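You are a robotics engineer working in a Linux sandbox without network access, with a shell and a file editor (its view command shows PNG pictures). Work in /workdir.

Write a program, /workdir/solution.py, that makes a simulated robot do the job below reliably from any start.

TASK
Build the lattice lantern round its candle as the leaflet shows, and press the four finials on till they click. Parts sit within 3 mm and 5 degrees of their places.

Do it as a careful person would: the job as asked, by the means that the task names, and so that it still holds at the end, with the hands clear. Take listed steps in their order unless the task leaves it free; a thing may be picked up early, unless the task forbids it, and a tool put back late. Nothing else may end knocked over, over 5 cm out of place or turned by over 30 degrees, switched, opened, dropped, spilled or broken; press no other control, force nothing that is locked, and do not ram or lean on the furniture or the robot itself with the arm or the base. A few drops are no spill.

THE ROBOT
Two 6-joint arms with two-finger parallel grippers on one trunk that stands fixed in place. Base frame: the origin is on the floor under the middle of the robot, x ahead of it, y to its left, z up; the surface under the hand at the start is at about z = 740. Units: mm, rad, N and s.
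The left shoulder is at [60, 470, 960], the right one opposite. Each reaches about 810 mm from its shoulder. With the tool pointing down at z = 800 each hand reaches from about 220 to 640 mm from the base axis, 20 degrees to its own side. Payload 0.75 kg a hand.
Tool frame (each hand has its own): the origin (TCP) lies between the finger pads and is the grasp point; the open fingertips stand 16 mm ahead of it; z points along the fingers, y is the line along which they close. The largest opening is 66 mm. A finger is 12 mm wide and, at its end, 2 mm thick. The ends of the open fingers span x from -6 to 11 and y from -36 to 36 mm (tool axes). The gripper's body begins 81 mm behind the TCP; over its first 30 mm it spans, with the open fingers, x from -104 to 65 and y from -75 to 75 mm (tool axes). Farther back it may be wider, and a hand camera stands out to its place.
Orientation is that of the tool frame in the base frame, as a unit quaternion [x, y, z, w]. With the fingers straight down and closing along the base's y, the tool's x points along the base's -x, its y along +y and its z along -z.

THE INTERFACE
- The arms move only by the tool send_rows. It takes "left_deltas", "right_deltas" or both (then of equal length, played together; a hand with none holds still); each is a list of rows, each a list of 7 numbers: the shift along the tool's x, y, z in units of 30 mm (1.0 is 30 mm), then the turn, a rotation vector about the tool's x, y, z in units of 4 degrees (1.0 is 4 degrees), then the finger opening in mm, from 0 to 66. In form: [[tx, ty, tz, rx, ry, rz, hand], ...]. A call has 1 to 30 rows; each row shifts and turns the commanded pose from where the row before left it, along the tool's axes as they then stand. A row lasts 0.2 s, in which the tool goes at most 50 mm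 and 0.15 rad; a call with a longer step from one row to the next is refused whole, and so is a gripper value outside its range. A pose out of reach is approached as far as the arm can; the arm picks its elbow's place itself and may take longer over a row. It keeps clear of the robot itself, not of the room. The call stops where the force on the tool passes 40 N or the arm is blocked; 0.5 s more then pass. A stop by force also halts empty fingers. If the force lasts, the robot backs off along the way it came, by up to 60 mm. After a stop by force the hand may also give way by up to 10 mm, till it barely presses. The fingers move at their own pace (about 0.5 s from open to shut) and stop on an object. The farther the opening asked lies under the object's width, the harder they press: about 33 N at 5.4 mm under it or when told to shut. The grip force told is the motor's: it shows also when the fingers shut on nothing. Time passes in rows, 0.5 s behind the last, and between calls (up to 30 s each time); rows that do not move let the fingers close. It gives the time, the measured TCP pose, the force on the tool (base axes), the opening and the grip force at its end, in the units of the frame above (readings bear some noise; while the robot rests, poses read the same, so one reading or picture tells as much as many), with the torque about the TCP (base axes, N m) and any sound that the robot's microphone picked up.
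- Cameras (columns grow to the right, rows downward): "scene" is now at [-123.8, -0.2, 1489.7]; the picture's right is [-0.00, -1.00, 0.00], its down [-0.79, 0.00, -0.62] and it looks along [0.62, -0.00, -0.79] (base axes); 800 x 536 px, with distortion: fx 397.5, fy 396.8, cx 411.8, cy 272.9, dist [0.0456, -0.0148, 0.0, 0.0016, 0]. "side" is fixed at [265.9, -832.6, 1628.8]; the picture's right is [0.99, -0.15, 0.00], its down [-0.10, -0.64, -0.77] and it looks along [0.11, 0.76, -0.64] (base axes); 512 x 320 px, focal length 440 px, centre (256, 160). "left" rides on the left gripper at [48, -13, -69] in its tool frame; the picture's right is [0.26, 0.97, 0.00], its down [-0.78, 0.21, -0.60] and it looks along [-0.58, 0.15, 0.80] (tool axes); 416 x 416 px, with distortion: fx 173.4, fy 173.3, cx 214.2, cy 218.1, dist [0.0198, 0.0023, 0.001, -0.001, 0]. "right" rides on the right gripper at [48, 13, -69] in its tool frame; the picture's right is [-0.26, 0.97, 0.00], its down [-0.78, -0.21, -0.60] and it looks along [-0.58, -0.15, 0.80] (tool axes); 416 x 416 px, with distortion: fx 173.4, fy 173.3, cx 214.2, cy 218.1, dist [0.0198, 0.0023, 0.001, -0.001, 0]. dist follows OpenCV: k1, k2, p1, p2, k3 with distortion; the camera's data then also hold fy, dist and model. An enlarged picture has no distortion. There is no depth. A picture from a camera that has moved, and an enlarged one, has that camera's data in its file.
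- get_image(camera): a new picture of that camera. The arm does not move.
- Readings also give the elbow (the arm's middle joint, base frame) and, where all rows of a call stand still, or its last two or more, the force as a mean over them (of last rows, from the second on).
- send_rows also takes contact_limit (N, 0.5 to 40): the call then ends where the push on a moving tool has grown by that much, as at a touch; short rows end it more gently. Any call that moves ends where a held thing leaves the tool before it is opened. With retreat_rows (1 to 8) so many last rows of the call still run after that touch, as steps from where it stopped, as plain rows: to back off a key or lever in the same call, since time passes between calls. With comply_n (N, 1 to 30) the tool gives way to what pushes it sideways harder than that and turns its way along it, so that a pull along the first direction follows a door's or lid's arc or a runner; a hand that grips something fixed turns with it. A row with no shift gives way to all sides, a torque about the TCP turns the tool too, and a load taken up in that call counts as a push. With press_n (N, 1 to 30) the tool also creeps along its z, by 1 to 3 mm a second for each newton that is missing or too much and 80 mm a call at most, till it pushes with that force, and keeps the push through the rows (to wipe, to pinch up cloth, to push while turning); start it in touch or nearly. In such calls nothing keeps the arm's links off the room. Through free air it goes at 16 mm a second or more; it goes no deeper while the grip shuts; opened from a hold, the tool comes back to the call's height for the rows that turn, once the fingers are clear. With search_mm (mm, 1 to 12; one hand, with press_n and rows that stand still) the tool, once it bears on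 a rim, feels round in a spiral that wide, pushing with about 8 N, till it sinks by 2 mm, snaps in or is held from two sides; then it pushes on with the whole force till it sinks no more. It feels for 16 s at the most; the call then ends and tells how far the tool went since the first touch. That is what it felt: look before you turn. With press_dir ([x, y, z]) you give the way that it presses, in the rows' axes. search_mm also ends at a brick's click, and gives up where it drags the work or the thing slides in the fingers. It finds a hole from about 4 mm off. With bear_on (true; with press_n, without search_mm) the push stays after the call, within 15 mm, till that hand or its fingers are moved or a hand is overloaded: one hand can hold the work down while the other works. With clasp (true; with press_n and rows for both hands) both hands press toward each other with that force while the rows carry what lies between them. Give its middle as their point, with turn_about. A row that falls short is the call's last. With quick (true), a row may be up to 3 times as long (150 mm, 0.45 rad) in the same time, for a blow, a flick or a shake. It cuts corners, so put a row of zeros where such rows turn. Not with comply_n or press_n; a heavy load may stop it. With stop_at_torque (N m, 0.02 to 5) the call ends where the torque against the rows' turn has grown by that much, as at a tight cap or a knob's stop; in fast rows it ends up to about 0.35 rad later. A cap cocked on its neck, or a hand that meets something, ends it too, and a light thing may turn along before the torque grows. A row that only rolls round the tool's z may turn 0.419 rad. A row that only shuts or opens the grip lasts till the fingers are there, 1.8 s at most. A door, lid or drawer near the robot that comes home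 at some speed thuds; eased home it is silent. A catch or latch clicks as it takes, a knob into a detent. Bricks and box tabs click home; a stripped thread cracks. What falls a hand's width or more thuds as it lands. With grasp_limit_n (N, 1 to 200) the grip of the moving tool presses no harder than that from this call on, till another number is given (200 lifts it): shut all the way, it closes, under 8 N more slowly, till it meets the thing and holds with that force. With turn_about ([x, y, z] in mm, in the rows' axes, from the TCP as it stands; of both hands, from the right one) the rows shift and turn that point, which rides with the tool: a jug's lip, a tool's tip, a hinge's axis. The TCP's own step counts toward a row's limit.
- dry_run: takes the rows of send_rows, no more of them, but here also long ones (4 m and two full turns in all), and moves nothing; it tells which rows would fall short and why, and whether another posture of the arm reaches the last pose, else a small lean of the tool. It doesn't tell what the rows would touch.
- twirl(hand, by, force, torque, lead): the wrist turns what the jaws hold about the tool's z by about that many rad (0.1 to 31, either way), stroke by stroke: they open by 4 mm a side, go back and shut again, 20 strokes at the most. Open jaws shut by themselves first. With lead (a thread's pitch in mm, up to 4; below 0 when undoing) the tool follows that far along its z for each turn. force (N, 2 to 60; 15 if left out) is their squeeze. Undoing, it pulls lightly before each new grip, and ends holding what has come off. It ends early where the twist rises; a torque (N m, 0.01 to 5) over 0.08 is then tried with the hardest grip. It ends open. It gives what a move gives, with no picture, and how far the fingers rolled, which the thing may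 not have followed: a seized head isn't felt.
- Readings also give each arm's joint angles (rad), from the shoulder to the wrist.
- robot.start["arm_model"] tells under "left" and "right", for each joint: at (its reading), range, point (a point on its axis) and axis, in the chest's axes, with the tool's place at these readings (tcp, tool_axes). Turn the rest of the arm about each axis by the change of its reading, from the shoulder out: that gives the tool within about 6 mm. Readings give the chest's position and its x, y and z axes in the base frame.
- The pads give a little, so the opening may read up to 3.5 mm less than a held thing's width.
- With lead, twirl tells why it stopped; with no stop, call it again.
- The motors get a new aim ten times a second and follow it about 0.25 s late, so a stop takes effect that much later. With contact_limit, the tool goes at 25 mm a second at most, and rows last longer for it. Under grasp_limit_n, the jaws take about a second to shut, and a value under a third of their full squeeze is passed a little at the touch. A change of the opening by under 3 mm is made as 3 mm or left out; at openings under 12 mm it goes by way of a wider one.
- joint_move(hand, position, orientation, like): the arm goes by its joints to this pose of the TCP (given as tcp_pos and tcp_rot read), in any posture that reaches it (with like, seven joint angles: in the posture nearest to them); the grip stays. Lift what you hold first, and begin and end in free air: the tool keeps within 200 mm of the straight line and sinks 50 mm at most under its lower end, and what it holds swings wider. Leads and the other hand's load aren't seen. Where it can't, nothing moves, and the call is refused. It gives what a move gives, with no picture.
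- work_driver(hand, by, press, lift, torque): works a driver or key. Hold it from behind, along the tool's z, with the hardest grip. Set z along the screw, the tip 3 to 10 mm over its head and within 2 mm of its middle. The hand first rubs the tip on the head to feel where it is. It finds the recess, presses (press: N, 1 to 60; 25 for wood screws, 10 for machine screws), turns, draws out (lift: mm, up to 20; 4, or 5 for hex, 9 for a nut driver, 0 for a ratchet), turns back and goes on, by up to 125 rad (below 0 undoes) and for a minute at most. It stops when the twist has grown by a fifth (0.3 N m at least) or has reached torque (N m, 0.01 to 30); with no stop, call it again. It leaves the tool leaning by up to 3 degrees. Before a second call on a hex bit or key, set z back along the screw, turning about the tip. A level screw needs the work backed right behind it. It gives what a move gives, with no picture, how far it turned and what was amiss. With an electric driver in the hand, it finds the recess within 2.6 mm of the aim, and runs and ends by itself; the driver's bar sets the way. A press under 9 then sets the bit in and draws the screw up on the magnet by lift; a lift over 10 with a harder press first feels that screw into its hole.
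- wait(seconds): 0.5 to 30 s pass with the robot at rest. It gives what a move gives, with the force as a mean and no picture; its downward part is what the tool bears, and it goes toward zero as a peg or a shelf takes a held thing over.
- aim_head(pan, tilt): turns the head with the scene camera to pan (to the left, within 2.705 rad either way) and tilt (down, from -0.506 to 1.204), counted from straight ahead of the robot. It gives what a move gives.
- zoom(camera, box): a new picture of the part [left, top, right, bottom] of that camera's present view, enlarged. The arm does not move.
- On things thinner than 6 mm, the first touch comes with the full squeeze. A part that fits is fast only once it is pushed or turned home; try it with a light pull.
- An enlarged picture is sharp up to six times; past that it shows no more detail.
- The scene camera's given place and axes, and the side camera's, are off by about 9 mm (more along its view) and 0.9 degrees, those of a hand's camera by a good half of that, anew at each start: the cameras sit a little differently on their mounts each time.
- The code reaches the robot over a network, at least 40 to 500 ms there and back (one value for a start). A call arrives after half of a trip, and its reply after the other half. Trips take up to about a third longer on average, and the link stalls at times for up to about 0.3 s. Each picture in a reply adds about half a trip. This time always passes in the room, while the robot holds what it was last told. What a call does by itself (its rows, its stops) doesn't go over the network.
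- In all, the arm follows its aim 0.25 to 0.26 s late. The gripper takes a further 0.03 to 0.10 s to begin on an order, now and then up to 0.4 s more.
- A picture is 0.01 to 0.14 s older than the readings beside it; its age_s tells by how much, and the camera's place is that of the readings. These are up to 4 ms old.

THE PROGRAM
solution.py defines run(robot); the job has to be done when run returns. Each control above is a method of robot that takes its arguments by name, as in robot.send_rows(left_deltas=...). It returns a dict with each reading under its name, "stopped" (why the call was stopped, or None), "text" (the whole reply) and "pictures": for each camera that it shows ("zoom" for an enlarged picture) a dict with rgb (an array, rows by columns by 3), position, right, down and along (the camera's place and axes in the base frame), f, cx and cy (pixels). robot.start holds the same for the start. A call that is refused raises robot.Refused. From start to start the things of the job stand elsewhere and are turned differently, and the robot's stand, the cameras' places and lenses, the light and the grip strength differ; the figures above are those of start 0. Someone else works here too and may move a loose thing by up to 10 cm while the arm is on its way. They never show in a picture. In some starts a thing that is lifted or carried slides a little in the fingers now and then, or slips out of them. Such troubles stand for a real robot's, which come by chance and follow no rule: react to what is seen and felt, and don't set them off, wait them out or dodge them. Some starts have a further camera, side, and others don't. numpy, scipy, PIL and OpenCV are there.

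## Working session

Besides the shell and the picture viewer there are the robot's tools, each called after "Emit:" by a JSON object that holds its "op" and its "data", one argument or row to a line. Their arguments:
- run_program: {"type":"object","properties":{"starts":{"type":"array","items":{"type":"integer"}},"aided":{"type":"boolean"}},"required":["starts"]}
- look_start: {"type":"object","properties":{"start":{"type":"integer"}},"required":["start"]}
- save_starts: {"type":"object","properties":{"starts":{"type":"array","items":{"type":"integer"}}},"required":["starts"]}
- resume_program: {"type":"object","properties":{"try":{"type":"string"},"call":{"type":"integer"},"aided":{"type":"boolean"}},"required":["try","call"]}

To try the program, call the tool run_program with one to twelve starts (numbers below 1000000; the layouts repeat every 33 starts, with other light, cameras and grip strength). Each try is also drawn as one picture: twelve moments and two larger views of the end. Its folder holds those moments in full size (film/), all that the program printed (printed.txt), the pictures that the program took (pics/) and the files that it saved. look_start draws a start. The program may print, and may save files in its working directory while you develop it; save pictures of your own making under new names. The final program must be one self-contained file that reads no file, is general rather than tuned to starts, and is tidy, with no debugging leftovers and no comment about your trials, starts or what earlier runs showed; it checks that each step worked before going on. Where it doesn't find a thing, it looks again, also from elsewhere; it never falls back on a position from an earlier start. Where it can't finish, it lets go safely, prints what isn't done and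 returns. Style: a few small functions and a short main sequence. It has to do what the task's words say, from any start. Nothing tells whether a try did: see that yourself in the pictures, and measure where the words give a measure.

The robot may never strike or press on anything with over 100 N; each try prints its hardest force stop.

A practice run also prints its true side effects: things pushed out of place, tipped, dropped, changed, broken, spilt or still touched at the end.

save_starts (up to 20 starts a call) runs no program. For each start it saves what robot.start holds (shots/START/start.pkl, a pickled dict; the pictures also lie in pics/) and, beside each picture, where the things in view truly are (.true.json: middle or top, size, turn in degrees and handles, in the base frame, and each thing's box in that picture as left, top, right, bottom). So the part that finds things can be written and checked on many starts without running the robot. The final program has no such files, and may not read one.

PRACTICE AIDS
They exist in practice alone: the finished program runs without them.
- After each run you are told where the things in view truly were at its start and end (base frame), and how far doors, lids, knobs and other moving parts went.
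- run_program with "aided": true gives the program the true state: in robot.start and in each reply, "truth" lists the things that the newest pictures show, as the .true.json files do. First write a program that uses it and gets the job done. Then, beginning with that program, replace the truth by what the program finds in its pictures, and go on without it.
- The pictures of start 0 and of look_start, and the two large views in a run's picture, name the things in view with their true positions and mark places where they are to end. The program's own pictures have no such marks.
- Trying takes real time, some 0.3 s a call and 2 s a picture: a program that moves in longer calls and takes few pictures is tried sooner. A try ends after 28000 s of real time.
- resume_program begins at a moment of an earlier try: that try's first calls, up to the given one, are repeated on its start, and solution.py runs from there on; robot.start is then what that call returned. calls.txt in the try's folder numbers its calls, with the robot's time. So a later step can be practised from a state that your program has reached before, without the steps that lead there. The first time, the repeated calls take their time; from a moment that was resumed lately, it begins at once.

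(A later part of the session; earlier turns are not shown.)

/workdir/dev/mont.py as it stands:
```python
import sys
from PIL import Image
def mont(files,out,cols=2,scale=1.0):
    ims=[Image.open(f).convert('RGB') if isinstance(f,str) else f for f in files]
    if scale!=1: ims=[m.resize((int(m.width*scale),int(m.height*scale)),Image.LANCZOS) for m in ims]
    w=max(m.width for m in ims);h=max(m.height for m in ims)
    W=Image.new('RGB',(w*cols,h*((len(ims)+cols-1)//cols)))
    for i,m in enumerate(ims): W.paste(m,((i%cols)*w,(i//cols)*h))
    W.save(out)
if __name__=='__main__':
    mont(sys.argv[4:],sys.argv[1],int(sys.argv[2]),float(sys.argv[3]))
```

Emit:
{"op": "run_program", "data": {
  "starts": [183,185,186,188,189,191,193,194,197,198,199,202]
}}

```text
start 183: the program ran to its end; ended at 2690 s after 1113 calls; force stops 0; side effects: none; picture: runs/033_start183/film.png
truly, at the start (base frame, mm): lantern base middle [526.0, 0.0, 754.0], turned -111.0 degrees; brass candle socket middle [335.0, -26.0, 751.0], turned 118.0 degrees; battery candle middle [399.0, -299.0, 774.0], turned 32.0 degrees; grooved post middle [391.0, 145.0, 830.0], turned -90.0 degrees; grooved post middle [447.0, 145.0, 830.0], turned -90.0 degrees; grooved post middle [503.0, 145.0, 830.0], turned -90.0 degrees; grooved post middle [559.0, 145.0, 830.0], turned -90.0 degrees; lattice pane middle [394.0, -180.0, 810.0], turned -90.0 degrees; lattice pane middle [448.0, -180.0, 810.0], turned -90.0 degrees; lattice pane middle [502.0, -180.0, 810.0], turned -90.0 degrees; lattice pane middle [556.0, -180.0, 810.0], turned -90.0 degrees; crown frame middle [539.0, 302.0, 755.0], turned 69.0 degrees; lattice grille middle [364.0, 266.0, 757.0], turned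 -126.0 degrees; finial middle [351.0, -91.0, 749.0], turned -157.0 degrees; finial middle [291.0, -91.0, 749.0], turned 63.0 degrees; finial middle [327.0, -185.0, 749.0], turned 165.0 degrees
truly, at the end (base frame, mm): lantern base middle [336.0, -15.0, 754.0], turned -75.0 degrees; brass candle socket middle [336.0, -14.0, 773.0], turned -92.0 degrees; battery candle middle [336.0, -14.0, 800.0], turned 48.0 degrees; grooved post middle [401.0, -53.0, 832.0], turned 105.0 degrees; grooved post middle [297.0, -80.0, 832.0], turned 15.0 degrees; grooved post middle [270.0, 24.0, 832.0], turned -76.0 degrees; grooved post middle [374.0, 51.0, 832.0], turned -164.0 degrees; lattice pane middle [388.0, -1.0, 826.0], turned -76.0 degrees; lattice pane middle [283.0, -28.0, 826.0], turned 105.0 degrees; lattice pane middle [349.0, -67.0, 826.0], turned -166.0 degrees; lattice pane middle [322.0, 38.0, 826.0], turned -166.0 degrees; crown frame middle [336.0, -14.0, 899.0], turned 104.0 degrees; lattice grille middle [336.0, -14.0, 916.0], turned -76.0 degrees; finial middle [270.0, 24.0, 919.0], turned -161.0 degrees; finial middle [374.0, 51.0, 919.0], turned -171.0 degrees; finial middle [401.0, -53.0, 919.0], turned -60.0 degrees
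Handling the base: stopped in row 19 (left hand): the held thing left the tool; the commanded pose is now the measured one.
Handling the base: stopped in row 6 (right hand): the held thing left the tool; the commanded pose is now the measured one.
The lantern is built.

start 185: the program ran to its end; ended at 2771 s after 1002 calls; force stops 0; side effects: none; picture: runs/033_start185/film.png
truly, at the start (base frame, mm): lantern base middle [489.0, 103.0, 754.0], turned -1.0 degrees; brass candle socket middle [317.0, 212.0, 751.0], turned 144.0 degrees; battery candle middle [287.0, 48.0, 774.0], turned -24.0 degrees; grooved post middle [391.0, 245.0, 830.0], turned -90.0 degrees; grooved post middle [447.0, 245.0, 830.0], turned -90.0 degrees; grooved post middle [503.0, 245.0, 830.0], turned -90.0 degrees; grooved post middle [559.0, 245.0, 830.0], turned -90.0 degrees; lattice pane middle [394.0, -80.0, 810.0], turned -90.0 degrees; lattice pane middle [448.0, -80.0, 810.0], turned -90.0 degrees; lattice pane middle [502.0, -80.0, 810.0], turned -90.0 degrees; lattice pane middle [556.0, -80.0, 810.0], turned -90.0 degrees; crown frame middle [619.0, 421.0, 752.0], turned 45.0 degrees; lattice grille middle [346.0, 412.0, 757.0], turned 139.0 degrees; finial middle [354.0, -72.0, 749.0], turned -79.0 degrees; finial middle [629.0, -234.0, 749.0], turned -114.0 degrees; finial middle [290.0, -163.0, 749.0], turned -99.0 degrees
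truly, at the end (base frame, mm): lantern base middle [335.0, 63.0, 754.0], turned 31.0 degrees; brass candle socket middle [335.0, 63.0, 773.0], turned 99.0 degrees; battery candle middle [335.0, 62.0, 800.0], turned 22.0 degrees; grooved post middle [316.0, -11.0, 832.0], turned 31.0 degrees; grooved post middle [409.0, 45.0, 832.0], turned 121.0 degrees; grooved post middle [353.0, 137.0, 832.0], turned -149.0 degrees; grooved post middle [260.0, 82.0, 832.0], turned -59.0 degrees; lattice pane middle [381.0, 91.0, 826.0], turned -59.0 degrees; lattice pane middle [362.0, 17.0, 826.0], turned -149.0 degrees; lattice pane middle [288.0, 35.0, 826.0], turned -59.0 degrees; lattice pane middle [307.0, 110.0, 826.0], turned -149.0 degrees; crown frame middle [334.0, 63.0, 899.0], turned -59.0 degrees; lattice grille middle [335.0, 63.0, 916.0], turned -59.0 degrees; finial middle [316.0, -11.0, 919.0], turned -81.0 degrees; finial middle [409.0, 45.0, 919.0], turned -175.0 degrees; finial middle [261.0, 82.0, 919.0], turned -73.0 degrees
Handling the finial: the finial is not where it was.
The lantern is built.

start 186: the program ran to its end; ended at 2840 s after 1044 calls; force stops 0; side effects: none; picture: runs/033_start186/film.png
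truly, at the start (base frame, mm): lantern base middle [551.0, -43.0, 754.0], turned 172.0 degrees; brass candle socket middle [388.0, 21.0, 751.0], turned 9.0 degrees; battery candle middle [397.0, -308.0, 774.0], turned -167.0 degrees; grooved post middle [441.0, 95.0, 830.0], turned -90.0 degrees; grooved post middle [497.0, 95.0, 830.0], turned -90.0 degrees; grooved post middle [553.0, 95.0, 830.0], turned -90.0 degrees; grooved post middle [609.0, 95.0, 830.0], turned -90.0 degrees; lattice pane middle [444.0, -230.0, 810.0], turned -90.0 degrees; lattice pane middle [498.0, -230.0, 810.0], turned -90.0 degrees; lattice pane middle [552.0, -230.0, 810.0], turned -90.0 degrees; lattice pane middle [606.0, -230.0, 810.0], turned -90.0 degrees; crown frame middle [532.0, 233.0, 755.0], turned -86.0 degrees; lattice grille middle [374.0, 239.0, 757.0], turned -149.0 degrees; finial middle [676.0, -328.0, 749.0], turned 82.0 degrees; finial middle [407.0, -214.0, 749.0], turned 74.0 degrees; finial middle [422.0, -103.0, 749.0], turned -105.0 degrees
truly, at the end (base frame, mm): lantern base middle [380.0, -90.0, 754.0], turned 178.0 degrees; brass candle socket middle [380.0, -91.0, 773.0], turned 84.0 degrees; battery candle middle [380.0, -91.0, 800.0], turned -168.0 degrees; grooved post middle [432.0, -146.0, 832.0], turned 87.0 degrees; grooved post middle [324.0, -142.0, 832.0], turned 0.0 degrees; grooved post middle [328.0, -34.0, 832.0], turned -92.0 degrees; grooved post middle [436.0, -38.0, 832.0], turned 178.0 degrees; lattice pane middle [326.0, -88.0, 826.0], turned 88.0 degrees; lattice pane middle [379.0, -144.0, 826.0], turned -3.0 degrees; lattice pane middle [434.0, -92.0, 826.0], turned -92.0 degrees; lattice pane middle [382.0, -36.0, 826.0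], turned 178.0 degrees; crown frame middle [380.0, -91.0, 899.0], turned -92.0 degrees; lattice grille middle [380.0, -91.0, 916.0], turned 88.0 degrees; finial middle [324.0, -142.0, 919.0], turned -59.0 degrees; finial middle [437.0, -38.0, 919.0], turned -171.0 degrees; finial middle [328.0, -34.0, 919.0], turned 141.0 degrees
Handling the finial: the finial is not where it was.
The lantern is built.

start 188: the program ran to its end; ended at 2614 s after 1002 calls; force stops 0; side effects: none; picture: runs/033_start188/film.png
truly, at the start (base frame, mm): lantern base middle [540.0, -15.0, 754.0], turned -88.0 degrees; brass candle socket middle [300.0, -43.0, 751.0], turned -136.0 degrees; battery candle middle [327.0, 87.0, 774.0], turned -78.0 degrees; grooved post middle [391.0, 145.0, 830.0], turned -90.0 degrees; grooved post middle [447.0, 145.0, 830.0], turned -90.0 degrees; grooved post middle [503.0, 145.0, 830.0], turned -90.0 degrees; grooved post middle [559.0, 145.0, 830.0], turned -90.0 degrees; lattice pane middle [394.0, -180.0, 810.0], turned -90.0 degrees; lattice pane middle [448.0, -180.0, 810.0], turned -90.0 degrees; lattice pane middle [502.0, -180.0, 810.0], turned -90.0 degrees; lattice pane middle [556.0, -180.0, 810.0], turned -90.0 degrees; crown frame middle [526.0, 282.0, 755.0], turned -111.0 degrees; lattice grille middle [358.0, 278.0, 757.0], turned -20.0 degrees; finial middle [539.0, -274.0, 749.0], turned -160.0 degrees; finial middle [381.0, -73.0, 749.0], turned 172.0 degrees; finial middle [450.0, -358.0, 749.0], turned 114.0 degrees
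truly, at the end (base frame, mm): lantern base middle [339.0, -36.0, 754.0], turned -75.0 degrees; brass candle socket middle [339.0, -37.0, 773.0], turned -91.0 degrees; battery candle middle [339.0, -37.0, 800.0], turned -137.0 degrees; grooved post middle [405.0, -74.0, 832.0], turned 105.0 degrees; grooved post middle [301.0, -103.0, 832.0], turned 15.0 degrees; grooved post middle [273.0, 2.0, 832.0], turned -75.0 degrees; grooved post middle [377.0, 30.0, 832.0], turned -165.0 degrees; lattice pane middle [353.0, -88.0, 826.0], turned 15.0 degrees; lattice pane middle [391.0, -22.0, 826.0], turned -75.0 degrees; lattice pane middle [287.0, -50.0, 826.0], turned -75.0 degrees; lattice pane middle [325.0, 16.0, 826.0], turned -165.0 degrees; crown frame middle [339.0, -36.0, 899.0], turned -165.0 degrees; lattice grille middle [340.0, -37.0, 916.0], turned -165.0 degrees; finial middle [273.0, 2.0, 919.0], turned -149.0 degrees; finial middle [301.0, -103.0, 919.0], turned -87.0 degrees; finial middle [405.0, -74.0, 919.0], turned -28.0 degrees
Handling the finial: the finial is not where it was.
The lantern is built.

start 189: the program ran to its end; ended at 2529 s after 979 calls; force stops 0; side effects: none; picture: runs/033_start189/film.png
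truly, at the start (base frame, mm): lantern base middle [563.0, 142.0, 754.0], turned -89.0 degrees; brass candle socket middle [409.0, 60.0, 751.0], turned 84.0 degrees; battery candle middle [428.0, 144.0, 774.0], turned -128.0 degrees; grooved post middle [391.0, 245.0, 830.0], turned -90.0 degrees; grooved post middle [447.0, 245.0, 830.0], turned -90.0 degrees; grooved post middle [503.0, 245.0, 830.0], turned -90.0 degrees; grooved post middle [559.0, 245.0, 830.0], turned -90.0 degrees; lattice pane middle [394.0, -80.0, 810.0], turned -90.0 degrees; lattice pane middle [448.0, -80.0, 810.0], turned -90.0 degrees; lattice pane middle [502.0, -80.0, 810.0], turned -90.0 degrees; lattice pane middle [556.0, -80.0, 810.0], turned -90.0 degrees; crown frame middle [622.0, 386.0, 753.0], turned -93.0 degrees; lattice grille middle [383.0, 368.0, 757.0], turned -70.0 degrees; finial middle [467.0, -200.0, 749.0], turned 142.0 degrees; finial middle [664.0, -227.0, 749.0], turned 12.0 degrees; finial middle [284.0, -209.0, 749.0], turned 66.0 degrees
truly, at the end (base frame, mm): lantern base middle [336.0, 63.0, 754.0], turned -59.0 degrees; brass candle socket middle [336.0, 62.0, 773.0], turned -135.0 degrees; battery candle middle [336.0, 61.0, 800.0], turned 82.0 degrees; grooved post middle [317.0, -11.0, 832.0], turned 31.0 degrees; grooved post middle [410.0, 44.0, 832.0], turned 121.0 degrees; grooved post middle [355.0, 137.0, 832.0], turned -149.0 degrees; grooved post middle [262.0, 82.0, 832.0], turned -61.0 degrees; lattice pane middle [383.0, 90.0, 826.0], turned -59.0 degrees; lattice pane middle [364.0, 16.0, 826.0], turned -149.0 degrees; lattice pane middle [290.0, 36.0, 826.0], turned -59.0 degrees; lattice pane middle [309.0, 110.0, 826.0], turned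 -150.0 degrees; crown frame middle [336.0, 63.0, 899.0], turned -149.0 degrees; lattice grille middle [336.0, 63.0, 916.0], turned -149.0 degrees; finial middle [262.0, 82.0, 919.0], turned -131.0 degrees; finial middle [355.0, 137.0, 919.0], turned -69.0 degrees; finial middle [317.0, -11.0, 919.0], turned -90.0 degrees
The lantern is built.

start 191: the program ran to its end; ended at 2757 s after 1133 calls; force stops 0; side effects: none; picture: runs/033_start191/film.png
truly, at the start (base frame, mm): lantern base middle [551.0, -31.0, 754.0], turned 91.0 degrees; brass candle socket middle [345.0, -227.0, 751.0], turned 96.0 degrees; battery candle middle [400.0, 22.0, 774.0], turned -119.0 degrees; grooved post middle [441.0, 95.0, 830.0], turned -90.0 degrees; grooved post middle [497.0, 95.0, 830.0], turned -90.0 degrees; grooved post middle [553.0, 95.0, 830.0], turned -90.0 degrees; grooved post middle [609.0, 95.0, 830.0], turned -90.0 degrees; lattice pane middle [444.0, -230.0, 810.0], turned -90.0 degrees; lattice pane middle [498.0, -230.0, 810.0], turned -90.0 degrees; lattice pane middle [552.0, -230.0, 810.0], turned -90.0 degrees; lattice pane middle [606.0, -230.0, 810.0], turned -90.0 degrees; crown frame middle [637.0, 247.0, 753.0], turned 34.0 degrees; lattice grille middle [416.0, 218.0, 757.0], turned -141.0 degrees; finial middle [576.0, -326.0, 749.0], turned -168.0 degrees; finial middle [636.0, -306.0, 749.0], turned 55.0 degrees; finial middle [432.0, -136.0, 749.0], turned 121.0 degrees
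truly, at the end (base frame, mm): lantern base middle [380.0, -89.0, 754.0], turned 89.0 degrees; brass candle socket middle [380.0, -90.0, 773.0], turned 50.0 degrees; battery candle middle [379.0, -90.0, 800.0], turned 61.0 degrees; grooved post middle [325.0, -142.0, 832.0], turned -1.0 degrees; grooved post middle [434.0, -144.0, 832.0], turned 89.0 degrees; grooved post middle [327.0, -34.0, 832.0], turned -90.0 degrees; grooved post middle [435.0, -36.0, 832.0], turned 180.0 degrees; lattice pane middle [379.0, -143.0, 826.0], turned -1.0 degrees; lattice pane middle [434.0, -90.0, 826.0], turned 89.0 degrees; lattice pane middle [326.0, -88.0, 826.0], turned -91.0 degrees; lattice pane middle [381.0, -35.0, 826.0], turned 179.0 degrees; crown frame middle [381.0, -89.0, 899.0], turned -1.0 degrees; lattice grille middle [381.0, -89.0, 916.0], turned -91.0 degrees; finial middle [434.0, -144.0, 919.0], turned -107.0 degrees; finial middle [327.0, -34.0, 919.0], turned -170.0 degrees; finial middle [325.0, -142.0, 919.0], turned -163.0 degrees
Handling the finial: the finial is not where it was.
Handling the finial: the finial is not where it was.
Handling the finial: the finial is not where it was.
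The lantern is built.

start 193: the program ran to its end; ended at 2723 s after 1050 calls; force stops 0; side effects: none; picture: runs/033_start193/film.png
truly, at the start (base frame, mm): lantern base middle [512.0, 10.0, 754.0], turned 75.0 degrees; brass candle socket middle [357.0, -42.0, 751.0], turned 80.0 degrees; battery candle middle [333.0, 47.0, 774.0], turned 15.0 degrees; grooved post middle [391.0, 145.0, 830.0], turned -90.0 degrees; grooved post middle [447.0, 145.0, 830.0], turned -90.0 degrees; grooved post middle [503.0, 145.0, 830.0], turned -90.0 degrees; grooved post middle [559.0, 145.0, 830.0], turned -90.0 degrees; lattice pane middle [394.0, -180.0, 810.0], turned -90.0 degrees; lattice pane middle [448.0, -180.0, 810.0], turned -90.0 degrees; lattice pane middle [502.0, -180.0, 810.0], turned -90.0 degrees; lattice pane middle [556.0, -180.0, 810.0], turned -90.0 degrees; crown frame middle [545.0, 303.0, 755.0], turned 115.0 degrees; lattice grille middle [365.0, 293.0, 757.0], turned 9.0 degrees; finial middle [284.0, -119.0, 749.0], turned 90.0 degrees; finial middle [588.0, -285.0, 749.0], turned -9.0 degrees; finial middle [401.0, -279.0, 749.0], turned -154.0 degrees
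truly, at the end (base frame, mm): lantern base middle [331.0, -17.0, 754.0], turned 105.0 degrees; brass candle socket middle [332.0, -17.0, 773.0], turned -178.0 degrees; battery candle middle [332.0, -18.0, 800.0], turned -49.0 degrees; grooved post middle [398.0, -54.0, 832.0], turned 106.0 degrees; grooved post middle [294.0, -83.0, 832.0], turned 16.0 degrees; grooved post middle [265.0, 21.0, 832.0], turned -75.0 degrees; grooved post middle [369.0, 50.0, 832.0], turned -165.0 degrees; lattice pane middle [317.0, 35.0, 826.0], turned -165.0 degrees; lattice pane middle [279.0, -31.0, 826.0], turned 105.0 degrees; lattice pane middle [346.0, -69.0, 826.0], turned -165.0 degrees; lattice pane middle [384.0, -2.0, 826.0], turned -74.0 degrees; crown frame middle [332.0, -17.0, 899.0], turned 15.0 degrees; lattice grille middle [333.0, -18.0, 916.0], turned -165.0 degrees; finial middle [398.0, -54.0, 919.0], turned -96.0 degrees; finial middle [369.0, 50.0, 919.0], turned -91.0 degrees; finial middle [265.0, 21.0, 919.0], turned -46.0 degrees
Handling the finial: the finial is not where it was.
The lantern is built.

start 194: the program ran to its end; ended at 658 s after 210 calls; force stops 0; side effects: none; picture: runs/033_start194/film.png
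truly, at the start (base frame, mm): lantern base middle [482.0, -34.0, 754.0], turned 6.0 degrees; brass candle socket middle [314.0, -249.0, 751.0], turned 135.0 degrees; battery candle middle [617.0, 7.0, 774.0], turned 166.0 degrees; grooved post middle [391.0, 95.0, 830.0], turned -90.0 degrees; grooved post middle [447.0, 95.0, 830.0], turned -90.0 degrees; grooved post middle [503.0, 95.0, 830.0], turned -90.0 degrees; grooved post middle [559.0, 95.0, 830.0], turned -90.0 degrees; lattice pane middle [394.0, -230.0, 810.0], turned -90.0 degrees; lattice pane middle [448.0, -230.0, 810.0], turned -90.0 degrees; lattice pane middle [502.0, -230.0, 810.0], turned -90.0 degrees; lattice pane middle [556.0, -230.0, 810.0], turned -90.0 degrees; crown frame middle [463.0, 223.0, 755.0], turned -6.0 degrees; lattice grille middle [326.0, -31.0, 757.0], turned -177.0 degrees; finial middle [371.0, -126.0, 749.0], turned 146.0 degrees; finial middle [308.0, -164.0, 749.0], turned 5.0 degrees; finial middle [307.0, -355.0, 749.0], turned 144.0 degrees
truly, at the end (base frame, mm): lantern base middle [482.0, -34.0, 754.0], turned 6.0 degrees; brass candle socket middle [314.0, -249.0, 751.0], turned 135.0 degrees; battery candle middle [617.0, 7.0, 774.0], turned 166.0 degrees; grooved post middle [391.0, 95.0, 830.0], turned -90.0 degrees; grooved post middle [447.0, 95.0, 830.0], turned -90.0 degrees; grooved post middle [503.0, 95.0, 830.0], turned -90.0 degrees; grooved post middle [559.0, 95.0, 830.0], turned -90.0 degrees; lattice pane middle [394.0, -230.0, 810.0], turned -90.0 degrees; lattice pane middle [448.0, -230.0, 810.0], turned -90.0 degrees; lattice pane middle [502.0, -230.0, 810.0], turned -90.0 degrees; lattice pane middle [556.0, -230.0, 810.0],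 turned -90.0 degrees; crown frame middle [463.0, 223.0, 755.0], turned -6.0 degrees; lattice grille middle [328.0, -86.0, 758.0], turned -1.0 degrees; finial middle [417.0, -134.0, 752.0], turned -83.0 degrees; finial middle [468.0, -359.0, 749.0], turned 8.0 degrees; finial middle [307.0, -355.0, 749.0], turned 144.0 degrees
Handling the finial: the finial is not where it was.
Handling the finial: the finial is not where it was.
Stopped: no hand can move the finial. Not done: socket, candle, post, pane, crown, finial, grille.

start 197: the program ran to its end; ended at 2396 s after 974 calls; force stops 0; side effects: none; picture: runs/033_start197/film.png
truly, at the start (base frame, mm): lantern base middle [542.0, -10.0, 754.0], turned -100.0 degrees; brass candle socket middle [345.0, 230.0, 751.0], turned 46.0 degrees; battery candle middle [332.0, 77.0, 774.0], turned 160.0 degrees; grooved post middle [391.0, 145.0, 830.0], turned -90.0 degrees; grooved post middle [447.0, 145.0, 830.0], turned -90.0 degrees; grooved post middle [503.0, 145.0, 830.0], turned -90.0 degrees; grooved post middle [559.0, 145.0, 830.0], turned -90.0 degrees; lattice pane middle [394.0, -180.0, 810.0], turned -90.0 degrees; lattice pane middle [448.0, -180.0, 810.0], turned -90.0 degrees; lattice pane middle [502.0, -180.0, 810.0], turned -90.0 degrees; lattice pane middle [556.0, -180.0, 810.0], turned -90.0 degrees; crown frame middle [636.0, 300.0, 752.0], turned 6.0 degrees; lattice grille middle [358.0, 346.0, 758.0], turned -139.0 degrees; finial middle [618.0, -168.0, 749.0], turned 48.0 degrees; finial middle [383.0, -312.0, 749.0], turned -15.0 degrees; finial middle [353.0, -208.0, 749.0], turned -78.0 degrees
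truly, at the end (base frame, mm): lantern base middle [330.0, -16.0, 754.0], turned -77.0 degrees; brass candle socket middle [330.0, -16.0, 773.0], turned 150.0 degrees; battery candle middle [331.0, -16.0, 800.0], turned 68.0 degrees; grooved post middle [395.0, -56.0, 832.0], turned 103.0 degrees; grooved post middle [290.0, -81.0, 832.0], turned 13.0 degrees; grooved post middle [265.0, 24.0, 832.0], turned -77.0 degrees; grooved post middle [370.0, 49.0, 832.0], turned -167.0 degrees; lattice pane middle [383.0, -3.0, 826.0], turned 103.0 degrees; lattice pane middle [278.0, -28.0, 826.0], turned 104.0 degrees; lattice pane middle [343.0, -69.0, 826.0], turned -167.0 degrees; lattice pane middle [317.0, 37.0, 826.0], turned -167.0 degrees; crown frame middle [330.0, -16.0, 899.0], turned -77.0 degrees; lattice grille middle [331.0, -16.0, 916.0], turned -77.0 degrees; finial middle [370.0, 49.0, 919.0], turned 155.0 degrees; finial middle [290.0, -81.0, 919.0], turned -118.0 degrees; finial middle [395.0, -56.0, 919.0], turned -62.0 degrees
The lantern is built.

start 198: the program ran to its end; ended at 2891 s after 1167 calls; force stops 0; side effects: none; picture: runs/033_start198/film.png
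truly, at the start (base frame, mm): lantern base middle [576.0, 92.0, 754.0], turned -99.0 degrees; brass candle socket middle [409.0, 171.0, 751.0], turned 29.0 degrees; battery candle middle [364.0, -32.0, 774.0], turned 42.0 degrees; grooved post middle [441.0, 245.0, 830.0], turned -90.0 degrees; grooved post middle [497.0, 245.0, 830.0], turned -90.0 degrees; grooved post middle [553.0, 245.0, 830.0], turned -90.0 degrees; grooved post middle [609.0, 245.0, 830.0], turned -90.0 degrees; lattice pane middle [444.0, -80.0, 810.0], turned -90.0 degrees; lattice pane middle [498.0, -80.0, 810.0], turned -90.0 degrees; lattice pane middle [552.0, -80.0, 810.0], turned -90.0 degrees; lattice pane middle [606.0, -80.0, 810.0], turned -90.0 degrees; crown frame middle [580.0, 390.0, 755.0], turned -158.0 degrees; lattice grille middle [353.0, 380.0, 757.0], turned -102.0 degrees; finial middle [458.0, -222.0, 749.0], turned -135.0 degrees; finial middle [380.0, 56.0, 749.0], turned 72.0 degrees; finial middle [433.0, 20.0, 749.0], turned 81.0 degrees
truly, at the end (base frame, mm): lantern base middle [401.0, 63.0, 754.0], turned -76.0 degrees; brass candle socket middle [401.0, 62.0, 773.0], turned -92.0 degrees; battery candle middle [402.0, 62.0, 800.0], turned 160.0 degrees; grooved post middle [467.0, 23.0, 832.0], turned 104.0 degrees; grooved post middle [440.0, 128.0, 832.0], turned -166.0 degrees; grooved post middle [362.0, -3.0, 832.0], turned 14.0 degrees; grooved post middle [335.0, 101.0, 832.0], turned -76.0 degrees; lattice pane middle [454.0, 76.0, 826.0], turned -76.0 degrees; lattice pane middle [414.0, 10.0, 826.0], turned -166.0 degrees; lattice pane middle [349.0, 49.0, 826.0], turned -76.0 degrees; lattice pane middle [388.0, 115.0, 826.0], turned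 14.0 degrees; crown frame middle [401.0, 62.0, 899.0], turned 104.0 degrees; lattice grille middle [402.0, 62.0, 916.0], turned 104.0 degrees; finial middle [335.0, 101.0, 919.0], turned -76.0 degrees; finial middle [440.0, 128.0, 919.0], turned 95.0 degrees; finial middle [467.0, 23.0, 919.0], turned 145.0 degrees
Handling the pane: the pane does not go right home.
The lantern is built.

start 199: the program ran to its end; ended at 2689 s after 1041 calls; force stops 0; side effects: none; picture: runs/033_start199/film.png
truly, at the start (base frame, mm): lantern base middle [519.0, 15.0, 754.0], turned 96.0 degrees; brass candle socket middle [375.0, 61.0, 751.0], turned 75.0 degrees; battery candle middle [309.0, -65.0, 774.0], turned 107.0 degrees; grooved post middle [391.0, 145.0, 830.0], turned -90.0 degrees; grooved post middle [447.0, 145.0, 830.0], turned -90.0 degrees; grooved post middle [503.0, 145.0, 830.0], turned -90.0 degrees; grooved post middle [559.0, 145.0, 830.0], turned -90.0 degrees; lattice pane middle [394.0, -180.0, 810.0], turned -90.0 degrees; lattice pane middle [448.0, -180.0, 810.0], turned -90.0 degrees; lattice pane middle [502.0, -180.0, 810.0], turned -90.0 degrees; lattice pane middle [556.0, -180.0, 810.0], turned -90.0 degrees; crown frame middle [527.0, 335.0, 753.0], turned -179.0 degrees; lattice grille middle [342.0, 255.0, 757.0], turned -37.0 degrees; finial middle [570.0, -286.0, 749.0], turned -154.0 degrees; finial middle [328.0, -179.0, 749.0], turned 16.0 degrees; finial middle [421.0, -340.0, 749.0], turned 66.0 degrees
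truly, at the end (base frame, mm): lantern base middle [338.0, -14.0, 754.0], turned 106.0 degrees; brass candle socket middle [338.0, -14.0, 773.0], turned -89.0 degrees; battery candle middle [338.0, -14.0, 800.0], turned 123.0 degrees; grooved post middle [405.0, -52.0, 832.0], turned 106.0 degrees; grooved post middle [301.0, -81.0, 832.0], turned 16.0 degrees; grooved post middle [272.0, 23.0, 832.0], turned -74.0 degrees; grooved post middle [376.0, 52.0, 832.0], turned -164.0 degrees; lattice pane middle [353.0, -66.0, 826.0], turned 16.0 degrees; lattice pane middle [390.0, 0.0, 826.0], turned -74.0 degrees; lattice pane middle [287.0, -29.0, 826.0], turned -74.0 degrees; lattice pane middle [324.0, 37.0, 826.0], turned -164.0 degrees; crown frame middle [338.0, -14.0, 899.0], turned 16.0 degrees; lattice grille middle [337.0, -13.0, 916.0], turned -164.0 degrees; finial middle [272.0, 23.0, 919.0], turned -46.0 degrees; finial middle [405.0, -52.0, 919.0], turned -86.0 degrees; finial middle [301.0, -81.0, 919.0], turned -149.0 degrees
The lantern is built.

start 202: the program ran to its end; ended at 2957 s after 1303 calls; force stops 0; side effects: none; picture: runs/033_start202/film.png
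truly, at the start (base frame, mm): lantern base middle [558.0, -59.0, 754.0], turned 0.0 degrees; brass candle socket middle [444.0, 174.0, 751.0], turned -108.0 degrees; battery candle middle [356.0, -364.0, 774.0], turned -53.0 degrees; grooved post middle [441.0, 95.0, 830.0], turned -90.0 degrees; grooved post middle [497.0, 95.0, 830.0], turned -90.0 degrees; grooved post middle [553.0, 95.0, 830.0], turned -90.0 degrees; grooved post middle [609.0, 95.0, 830.0], turned -90.0 degrees; lattice pane middle [444.0, -230.0, 810.0], turned -90.0 degrees; lattice pane middle [498.0, -230.0, 810.0], turned -90.0 degrees; lattice pane middle [552.0, -230.0, 810.0], turned -90.0 degrees; lattice pane middle [606.0, -230.0, 810.0], turned -90.0 degrees; crown frame middle [615.0, 245.0, 754.0], turned -3.0 degrees; lattice grille middle [359.0, 270.0, 757.0], turned 89.0 degrees; finial middle [379.0, -236.0, 749.0], turned -12.0 degrees; finial middle [323.0, -104.0, 749.0], turned 109.0 degrees; finial middle [405.0, -84.0, 749.0], turned -55.0 degrees
truly, at the end (base frame, mm): lantern base middle [374.0, -81.0, 754.0], turned -1.0 degrees; brass candle socket middle [374.0, -81.0, 773.0], turned -107.0 degrees; battery candle middle [373.0, -81.0, 800.0], turned -173.0 degrees; grooved post middle [320.0, -134.0, 832.0], turned -1.0 degrees; grooved post middle [427.0, -136.0, 832.0], turned 89.0 degrees; grooved post middle [321.0, -26.0, 832.0], turned -91.0 degrees; grooved post middle [429.0, -28.0, 832.0], turned 179.0 degrees; lattice pane middle [373.0, -135.0, 826.0], turned -1.0 degrees; lattice pane middle [428.0, -81.0, 826.0], turned 90.0 degrees; lattice pane middle [320.0, -80.0, 826.0], turned -91.0 degrees; lattice pane middle [374.0, -27.0, 826.0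], turned 179.0 degrees; crown frame middle [374.0, -80.0, 899.0], turned -91.0 degrees; lattice grille middle [374.0, -80.0, 917.0], turned -1.0 degrees; finial middle [321.0, -26.0, 919.0], turned 164.0 degrees; finial middle [428.0, -28.0, 919.0], turned -164.0 degrees; finial middle [320.0, -134.0, 919.0], turned -70.0 degrees
Handling the socket: the socket does not go in.
Handling the socket: the socket does not go in.
The lantern is built.
```

```bash
cd /workdir/runs; for s in 185 186 188 191 193 194; do echo == $s; grep -B9 "PRINT Handling the finial" 033_start$s/trace.txt | grep -v "creep\|FORCE\|built" | cut -c1-170; done; echo; sed -n '/^site/,$p' 033_start194/trace.txt | grep -v "creep\|FORCE\|settle\|refine\|slide \|near" | cut -c1-170 | tail -75
```

```text
== 185
      [s010]
site 4.51 [336.    67.27] 30.0 0.12
plan finial 5.65 0 9 2.86 right 80.0
   arrived [-1.72 -3.22 -2.24]
sight finial 0.03 [ 8.98 -1.86  0.34  0.02 -0.   -3.45]
      [s011]
PRINT Handling the finial: the finial is not where it was.
== 186
refit False finial 0.43 [-0.09  0.3  -0.16  0.    0.    0.  ]
CHECKPOINT 835 ['pos', 'pos', 'pos', 'pos', 'pan', 'pan', 'pan', 'pan', 'bas', 'cro', 'soc', 'can', 'fin', 'fin']
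plan finial 53.33 1 1 2.33 right 60.0
   arrived [-0.75  3.91 -0.52]
sight finial 0.05 [-4.76 -4.75 -0.06 -0.   -0.    0.62]
      [s150]
PRINT Handling the finial: the finial is not where it was.
== 188
refit True finial 0.8 [-0.03 -0.02 -0.    0.01 -0.01 -0.01]
      [s136]
search finial [ 559.84 -317.15  749.02] 0.76 0.91
CHECKPOINT 764 ['pos', 'pos', 'pos', 'pos', 'pan', 'pan', 'pan', 'pan', 'bas', 'cro', 'soc', 'can', 'fin']
   arrived [-1.51  0.29 -1.26]
sight finial 0.38 [-0.27 -1.21  0.25  0.05 -0.23  0.07]
      [s137]
PRINT Handling the finial: the finial is not where it was.
== 191
CHECKPOINT 882 ['pos', 'pos', 'pos', 'pos', 'pan', 'pan', 'pan', 'pan', 'bas', 'cro', 'soc', 'can', 'fin', 'fin']
plan finial 58.4 1 27 3.76 right 90.0
   arrived [-1.38 -0.23 -1.26]
sight finial 0.13 [0.75 1.75 0.05 0.   0.03 7.57]
      [s142]
search finial [ 635.1  -321.53  749.36] 0.58 0.89
PRINT Handling the finial: the finial is not where it was.
--
      [s170]
refit True finial 0.39 [ 0.05  0.48  0.02  0.01  0.01 -0.  ]
      [s171]
CHECKPOINT 1035 ['pos', 'pos', 'pos', 'pos', 'pan', 'pan', 'pan', 'pan', 'bas', 'cro', 'soc', 'can', 'fin', 'fin', 'fin', 'fin']
   arrived [ 1.59 -0.45 -0.07]
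sight finial 0.37 [ 0.81 -0.59 -0.44 -0.14  0.15 -0.15]
      [s172]
PRINT Handling the finial: the finial is not where it was.
--
sight finial 0.43 [ 0.39  0.45 -0.02  0.01  0.11 -0.19]
      [s178]
   near 44.0 [-1.67 -0.3  -1.66]
   near 22 [-0.31 -0.   -1.22]
   near 0 [-0.34 -0.16 -1.1 ]
   settle [-0.34 -0.16 -1.1 ]
sight finial 0.36 [ 0.13  0.37  0.77 -0.    0.02  0.01]
      [s179]
PRINT Handling the finial: the finial is not where it was.
== 193
      [s146]
refit True finial 0.73 [ 0.01 -0.01 -0.01 -0.02  0.01  0.02]
      [s147]
CHECKPOINT 781 ['pos', 'pos', 'pos', 'pos', 'pan', 'pan', 'pan', 'pan', 'bas', 'cro', 'soc', 'can', 'fin']
   arrived [ 2.24 -1.43 -2.07]
sight finial 0.37 [-0.59 -0.8   1.59 -0.18  0.   -0.16]
      [s148]
PRINT Handling the finial: the finial is not where it was.
== 194
site 3.46 [321.   -87.85] 90.0 0.48
plan finial 51 0 0 inf left 20.0
awkward 1.87 25
   arrived [-1.21  0.87 -2.3 ]
sight finial 0.15 [-1.19  1.32  0.16 -0.   -0.01  2.87]
      [s016]
PRINT Handling the finial: the finial is not where it was.
--
   arrived [-0.92 -3.38 -3.68]
sight finial 0.21 [ 1.48 -1.14  0.04  0.    0.    0.24]
      [s022]
search finial [ 400.51 -128.84  748.91] 0.21 0.69
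search finial [ 408.69 -132.91  739.42] 0.59 0.83
PRINT Handling the finial: the finial is not where it was.

refit False finial 0.49 [0.27 0.18 0.1  0.   0.02 0.  ]
built bas:1.0/0.83
site 3.46 [321.   -87.85] 90.0 0.48
plan grille 51 0 0 0.0 right 10.0
   arrived [-0.58 -1.31  0.52]
sight grille 0.75 [-0.63 -0.64  0.71  0.1   0.19  0.23]
      [s012]
grasp 18.6 [-0.05  0.06  0.77  0.02  0.09  0.21] [-0.   -1.91 32.83]
      [s013]
   slips [0. 0. 0. 0. 0. 0.] [-0.9 -0.1  0.3  0.2 -0.5 -0. ] [0. 0. 0. 0. 0. 0.]
HEARD  thud
refit True base 0.83 [-0.04 -0.01  0.01 -0.   -0.   -0.02]
      [s014]
refit True grille 0.11 [ 1.46 -1.68  0.95 -0.03  0.19  0.18]
      [s015]
refit False finial 0.49 [ 0.27  0.18  0.1   0.    0.02 -0.  ]
search grille [319.35 -85.57 739.96] 0.76 1.0
built bas:1.0/0.83
site 3.46 [321.   -87.85] 90.0 0.48
plan finial 51 0 0 inf left 20.0
awkward 1.87 25
   arrived [-1.21  0.87 -2.3 ]
sight finial 0.15 [-1.19  1.32  0.16 -0.   -0.01  2.87]
      [s016]
PRINT Handling the finial: the finial is not where it was.
refit True base 0.84 [ 0.03  0.01 -0.   -0.01  0.    0.01]
      [s017]
search finial [ 418.36 -135.4   749.01] 0.51 0.89
built bas:1.0/0.83
site 3.46 [321.   -87.85] 90.0 0.48
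plan grille 51 0 0 0.0 right 10.0
   arrived [ 2.9  -0.92  0.83]
sight grille 0.78 [-0.29 -0.95  1.01 -0.26  0.07  0.11]
      [s018]
grasp 18.6 [-0.15 -0.71  0.46  0.04 -0.02 -0.07] [-0.49  1.85 32.83]
      [s019]
   slips [0. 0. 0. 0. 0. 0.] [ 1.3 -0.1  0.2  0.   0.1 -0. ] [0. 0. 0. 0. 0. 0.]
HEARD  thud
refit True base 0.83 [-0.04 -0.01  0.01 -0.   -0.   -0.01]
      [s020]
refit True grille 0.11 [ 1.51 -1.67  1.01 -0.04  0.17  0.18]
      [s021]
search grille [322.8  -94.65 740.01] 0.76 0.99
built bas:1.0/0.83
site 3.46 [321.   -87.85] 90.0 0.48
plan finial 51 0 0 inf left 20.0
awkward 2.13 25
   arrived [-0.92 -3.38 -3.68]
sight finial 0.21 [ 1.48 -1.14  0.04  0.    0.    0.24]
      [s022]
search finial [ 400.51 -128.84  748.91] 0.21 0.69
search finial [ 408.69 -132.91  739.42] 0.59 0.83
PRINT Handling the finial: the finial is not where it was.
refit True base 0.85 [ 0.03  0.01 -0.   -0.01  0.    0.01]
      [s023]
built bas:1.0/0.83
site 3.46 [321.   -87.85] 90.0 0.48
plan grille 51 0 0 0.0 right 10.0
   arrived [ 1.53 -1.13  0.2 ]
sight grille 0.76 [-0.36 -0.67  0.74 -0.27  0.05  0.16]
      [s024]
grasp 18.6 [-0.74 -0.18 -0.19  0.    0.23  0.04] [ 1.85  0.49 32.83]
      [s025]
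   slips [0. 0. 0. 0. 0. 0.] [-0.3 -0.1  0.1  0.  -0.1 -0.1] [0. 0. 0. 0. 0. 0.]
HEARD  thud
refit True base 0.83 [-0.04 -0.    0.01 -0.   -0.   -0.01]
      [s026]
refit True grille 0.11 [ 1.61 -1.7   1.04 -0.03  0.16  0.14]
      [s027]
search grille [319.37 -87.05 740.23] 0.76 1.0
built bas:1.0/0.83
site 3.46 [321.   -87.85] 90.0 0.48
plan finial 51 0 0 inf left 20.0
awkward inf 18
PRINT Stopped: no hand can move the finial. Not done: socket, candle, post, pane, crown, finial, grille.
```

```bash
cd /workdir/runs/033_start194; grep -v "creep\|FORCE\|settle\|refine\|slide \|near\|calib" trace.txt | cut -c1-170 | head -70; ls | tr '\n' ' '; cd /workdir; python dev/mont.py pics/a.png 3 0.8 runs/033_start194/s0{16,22}_sight.jpg runs/033_start185/s011_sight.jpg runs/033_start186/s150_sight.jpg runs/033_start191/s142_sight.jpg runs/033_start191/s179_sight.jpg
```

```text
search post rack [373.13  90.69 736.82] 0.62 0.87
search pane rack [ 387.85 -226.51  736.9 ] 0.75 0.88
search base [473.16 -32.22 739.24] 0.84 0.9
edges -152.84 -438.0 330.0
leaflet [ 277.43 -133.54] -1.48 [3.14 1.86 7.65] [ 1.27 -0.08 -0.44]
refit True base 0.84 [ 0.   -0.01 -0.   -0.01  0.   -0.03]
      [s001]
search crown [451.13 225.01 746.67] 0.89 0.93
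search grille [316.75 -31.99 739.91] 0.79 1.0
search socket [ 307.69 -249.57  739.94] 0.7 0.74
search candle [606.57   9.73 740.02] 0.64 0.92
search finial [ 367.87 -317.3   749.02] 0.69 0.74
search finial [ 374.6  -124.49  749.33] 0.6 0.96
search finial [ 291.23 -173.07  748.91] 0.58 0.96
search finial [ 313.59 -354.81  749.42] 0.67 0.89
built bas:1.0/0.83
errors [-1.19  0.09 -0.2   1.95  0.03  0.22 -1.39 -0.28  0.52 -0.54 -1.97  1.6   0.19  0.26  0.22] [2.91 3.87 2.14 4.16 1.6  5.01 3.14]
errors [ 0.26 -0.05 -0.03  0.8   1.85 -0.6   0.61 -0.5  -0.17  1.01 -0.52 -0.76  0.75  1.13  0.48] [3.1  6.8  5.03 4.83 3.51 3.69 4.36]
refit True base 0.84 [ 0.    0.   -0.   -0.01  0.   -0.01]
      [s002]
built bas:1.0/0.83
site 4.16 [321.   -87.85] 90.0 0.48
plan grille 51 0 0 0.0 right 10.0
   arrived [ 1.12  0.83 -0.48]
sight grille 0.75 [-0.43 -0.82  0.97 -0.08 -0.34  0.12]
      [s003]
grasp 18.6 [-0.17 -0.74 -0.16  0.03 -0.11  0.17] [-1.91  0.   32.83]
      [s004]
   slips [0. 0. 0. 0. 0. 0.] [ 0.2 -0.1  0.   0.1 -0.1 -0.1] [0. 0. 0. 0. 0. 0.]
HEARD  thud
refit True base 0.83 [-0.04 -0.01  0.01 -0.01 -0.   -0.02]
      [s005]
refit True grille 0.11 [ 1.45 -1.66  0.92 -0.01  0.19  0.16]
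      [s006]
refit False finial 0.24 [ 0.13 -0.57  0.13 -0.    0.    0.  ]
refit True finial 0.11 [ 0.18 -0.48  0.14 -0.    0.    0.  ]
      [s007]
search grille [ 331.52 -111.62  739.93] 0.82 0.98
search finial [ 398.1  -130.39  748.82] 0.42 0.87
built bas:1.0/0.83
site 4.16 [321.   -87.85] 90.0 0.48
plan finial 4.22 0 8 1.43 right 80.0
   arrived [-0.67 -1.5  -0.25]
sight finial 0.43 [ 0.71 -1.09 -0.12  0.02 -0.02  0.34]
      [s008]
grasp 17.0 [ 0.17 -0.04  0.06 -0.06 -0.09  0.11] [-12.8    0.    12.26]
      [s009]
   slips [0. 0. 0. 0. 0. 0.] [-0.3 -0.1 -0.6  0.   0.1 -0. ] [0. 0. 0. 0. 0. 0.]
refit True base 0.85 [ 0.03  0.01 -0.   -0.01  0.    0.01]
      [s010]
refit True finial 0.58 [ 3.09  2.15  0.24 -0.11 -0.01  2.43]
      [s011]
refit False finial 0.49 [0.27 0.18 0.1  0.   0.02 0.  ]
built bas:1.0/0.83
site 3.46 [321.   -87.85] 90.0 0.48
plan grille 51 0 0 0.0 right 10.0
   arrived [-0.58 -1.31  0.52]
sight grille 0.75 [-0.63 -0.64  0.71  0.1   0.19  0.23]
      [s012]
grasp 18.6 [-0.05  0.06  0.77  0.02  0.09  0.21] [-0.   -1.91 32.83]
      [s013]
   slips [0. 0. 0. 0. 0. 0.] [-0.9 -0.1  0.3  0.2 -0.5 -0. ] [0. 0. 0. 0. 0. 0.]
HEARD  thud
refit True base 0.83 [-0.04 -0.01  0.01 -0.   -0.   -0.02]
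      [s014]
refit True grille 0.11 [ 1.46 -1.68  0.95 -0.03  0.19  0.18]
      [s015]
refit False finial 0.49 [ 0.27  0.18  0.1   0.    0.02 -0.  ]
search grille [319.35 -85.57 739.96] 0.76 1.0
built bas:1.0/0.83
calls.txt film film.png pics printed.txt s001_refit.jpg s002_refit.jpg s003_sight.jpg s004_look.jpg s005_refit.jpg s006_refit.jpg s007_refit.jpg s008_sight.jpg s009_look.jpg s010_refit.jpg s011_refit.jpg s012_sight.jpg s013_look.jpg s014_refit.jpg s015_refit.jpg s016_sight.jpg s017_refit.jpg s018_sight.jpg s019_look.jpg s020_refit.jpg s021_refit.jpg s022_sight.jpg s023_refit.jpg s024_sight.jpg s025_look.jpg s026_refit.jpg s027_refit.jpg solution.py trace.txt 
```

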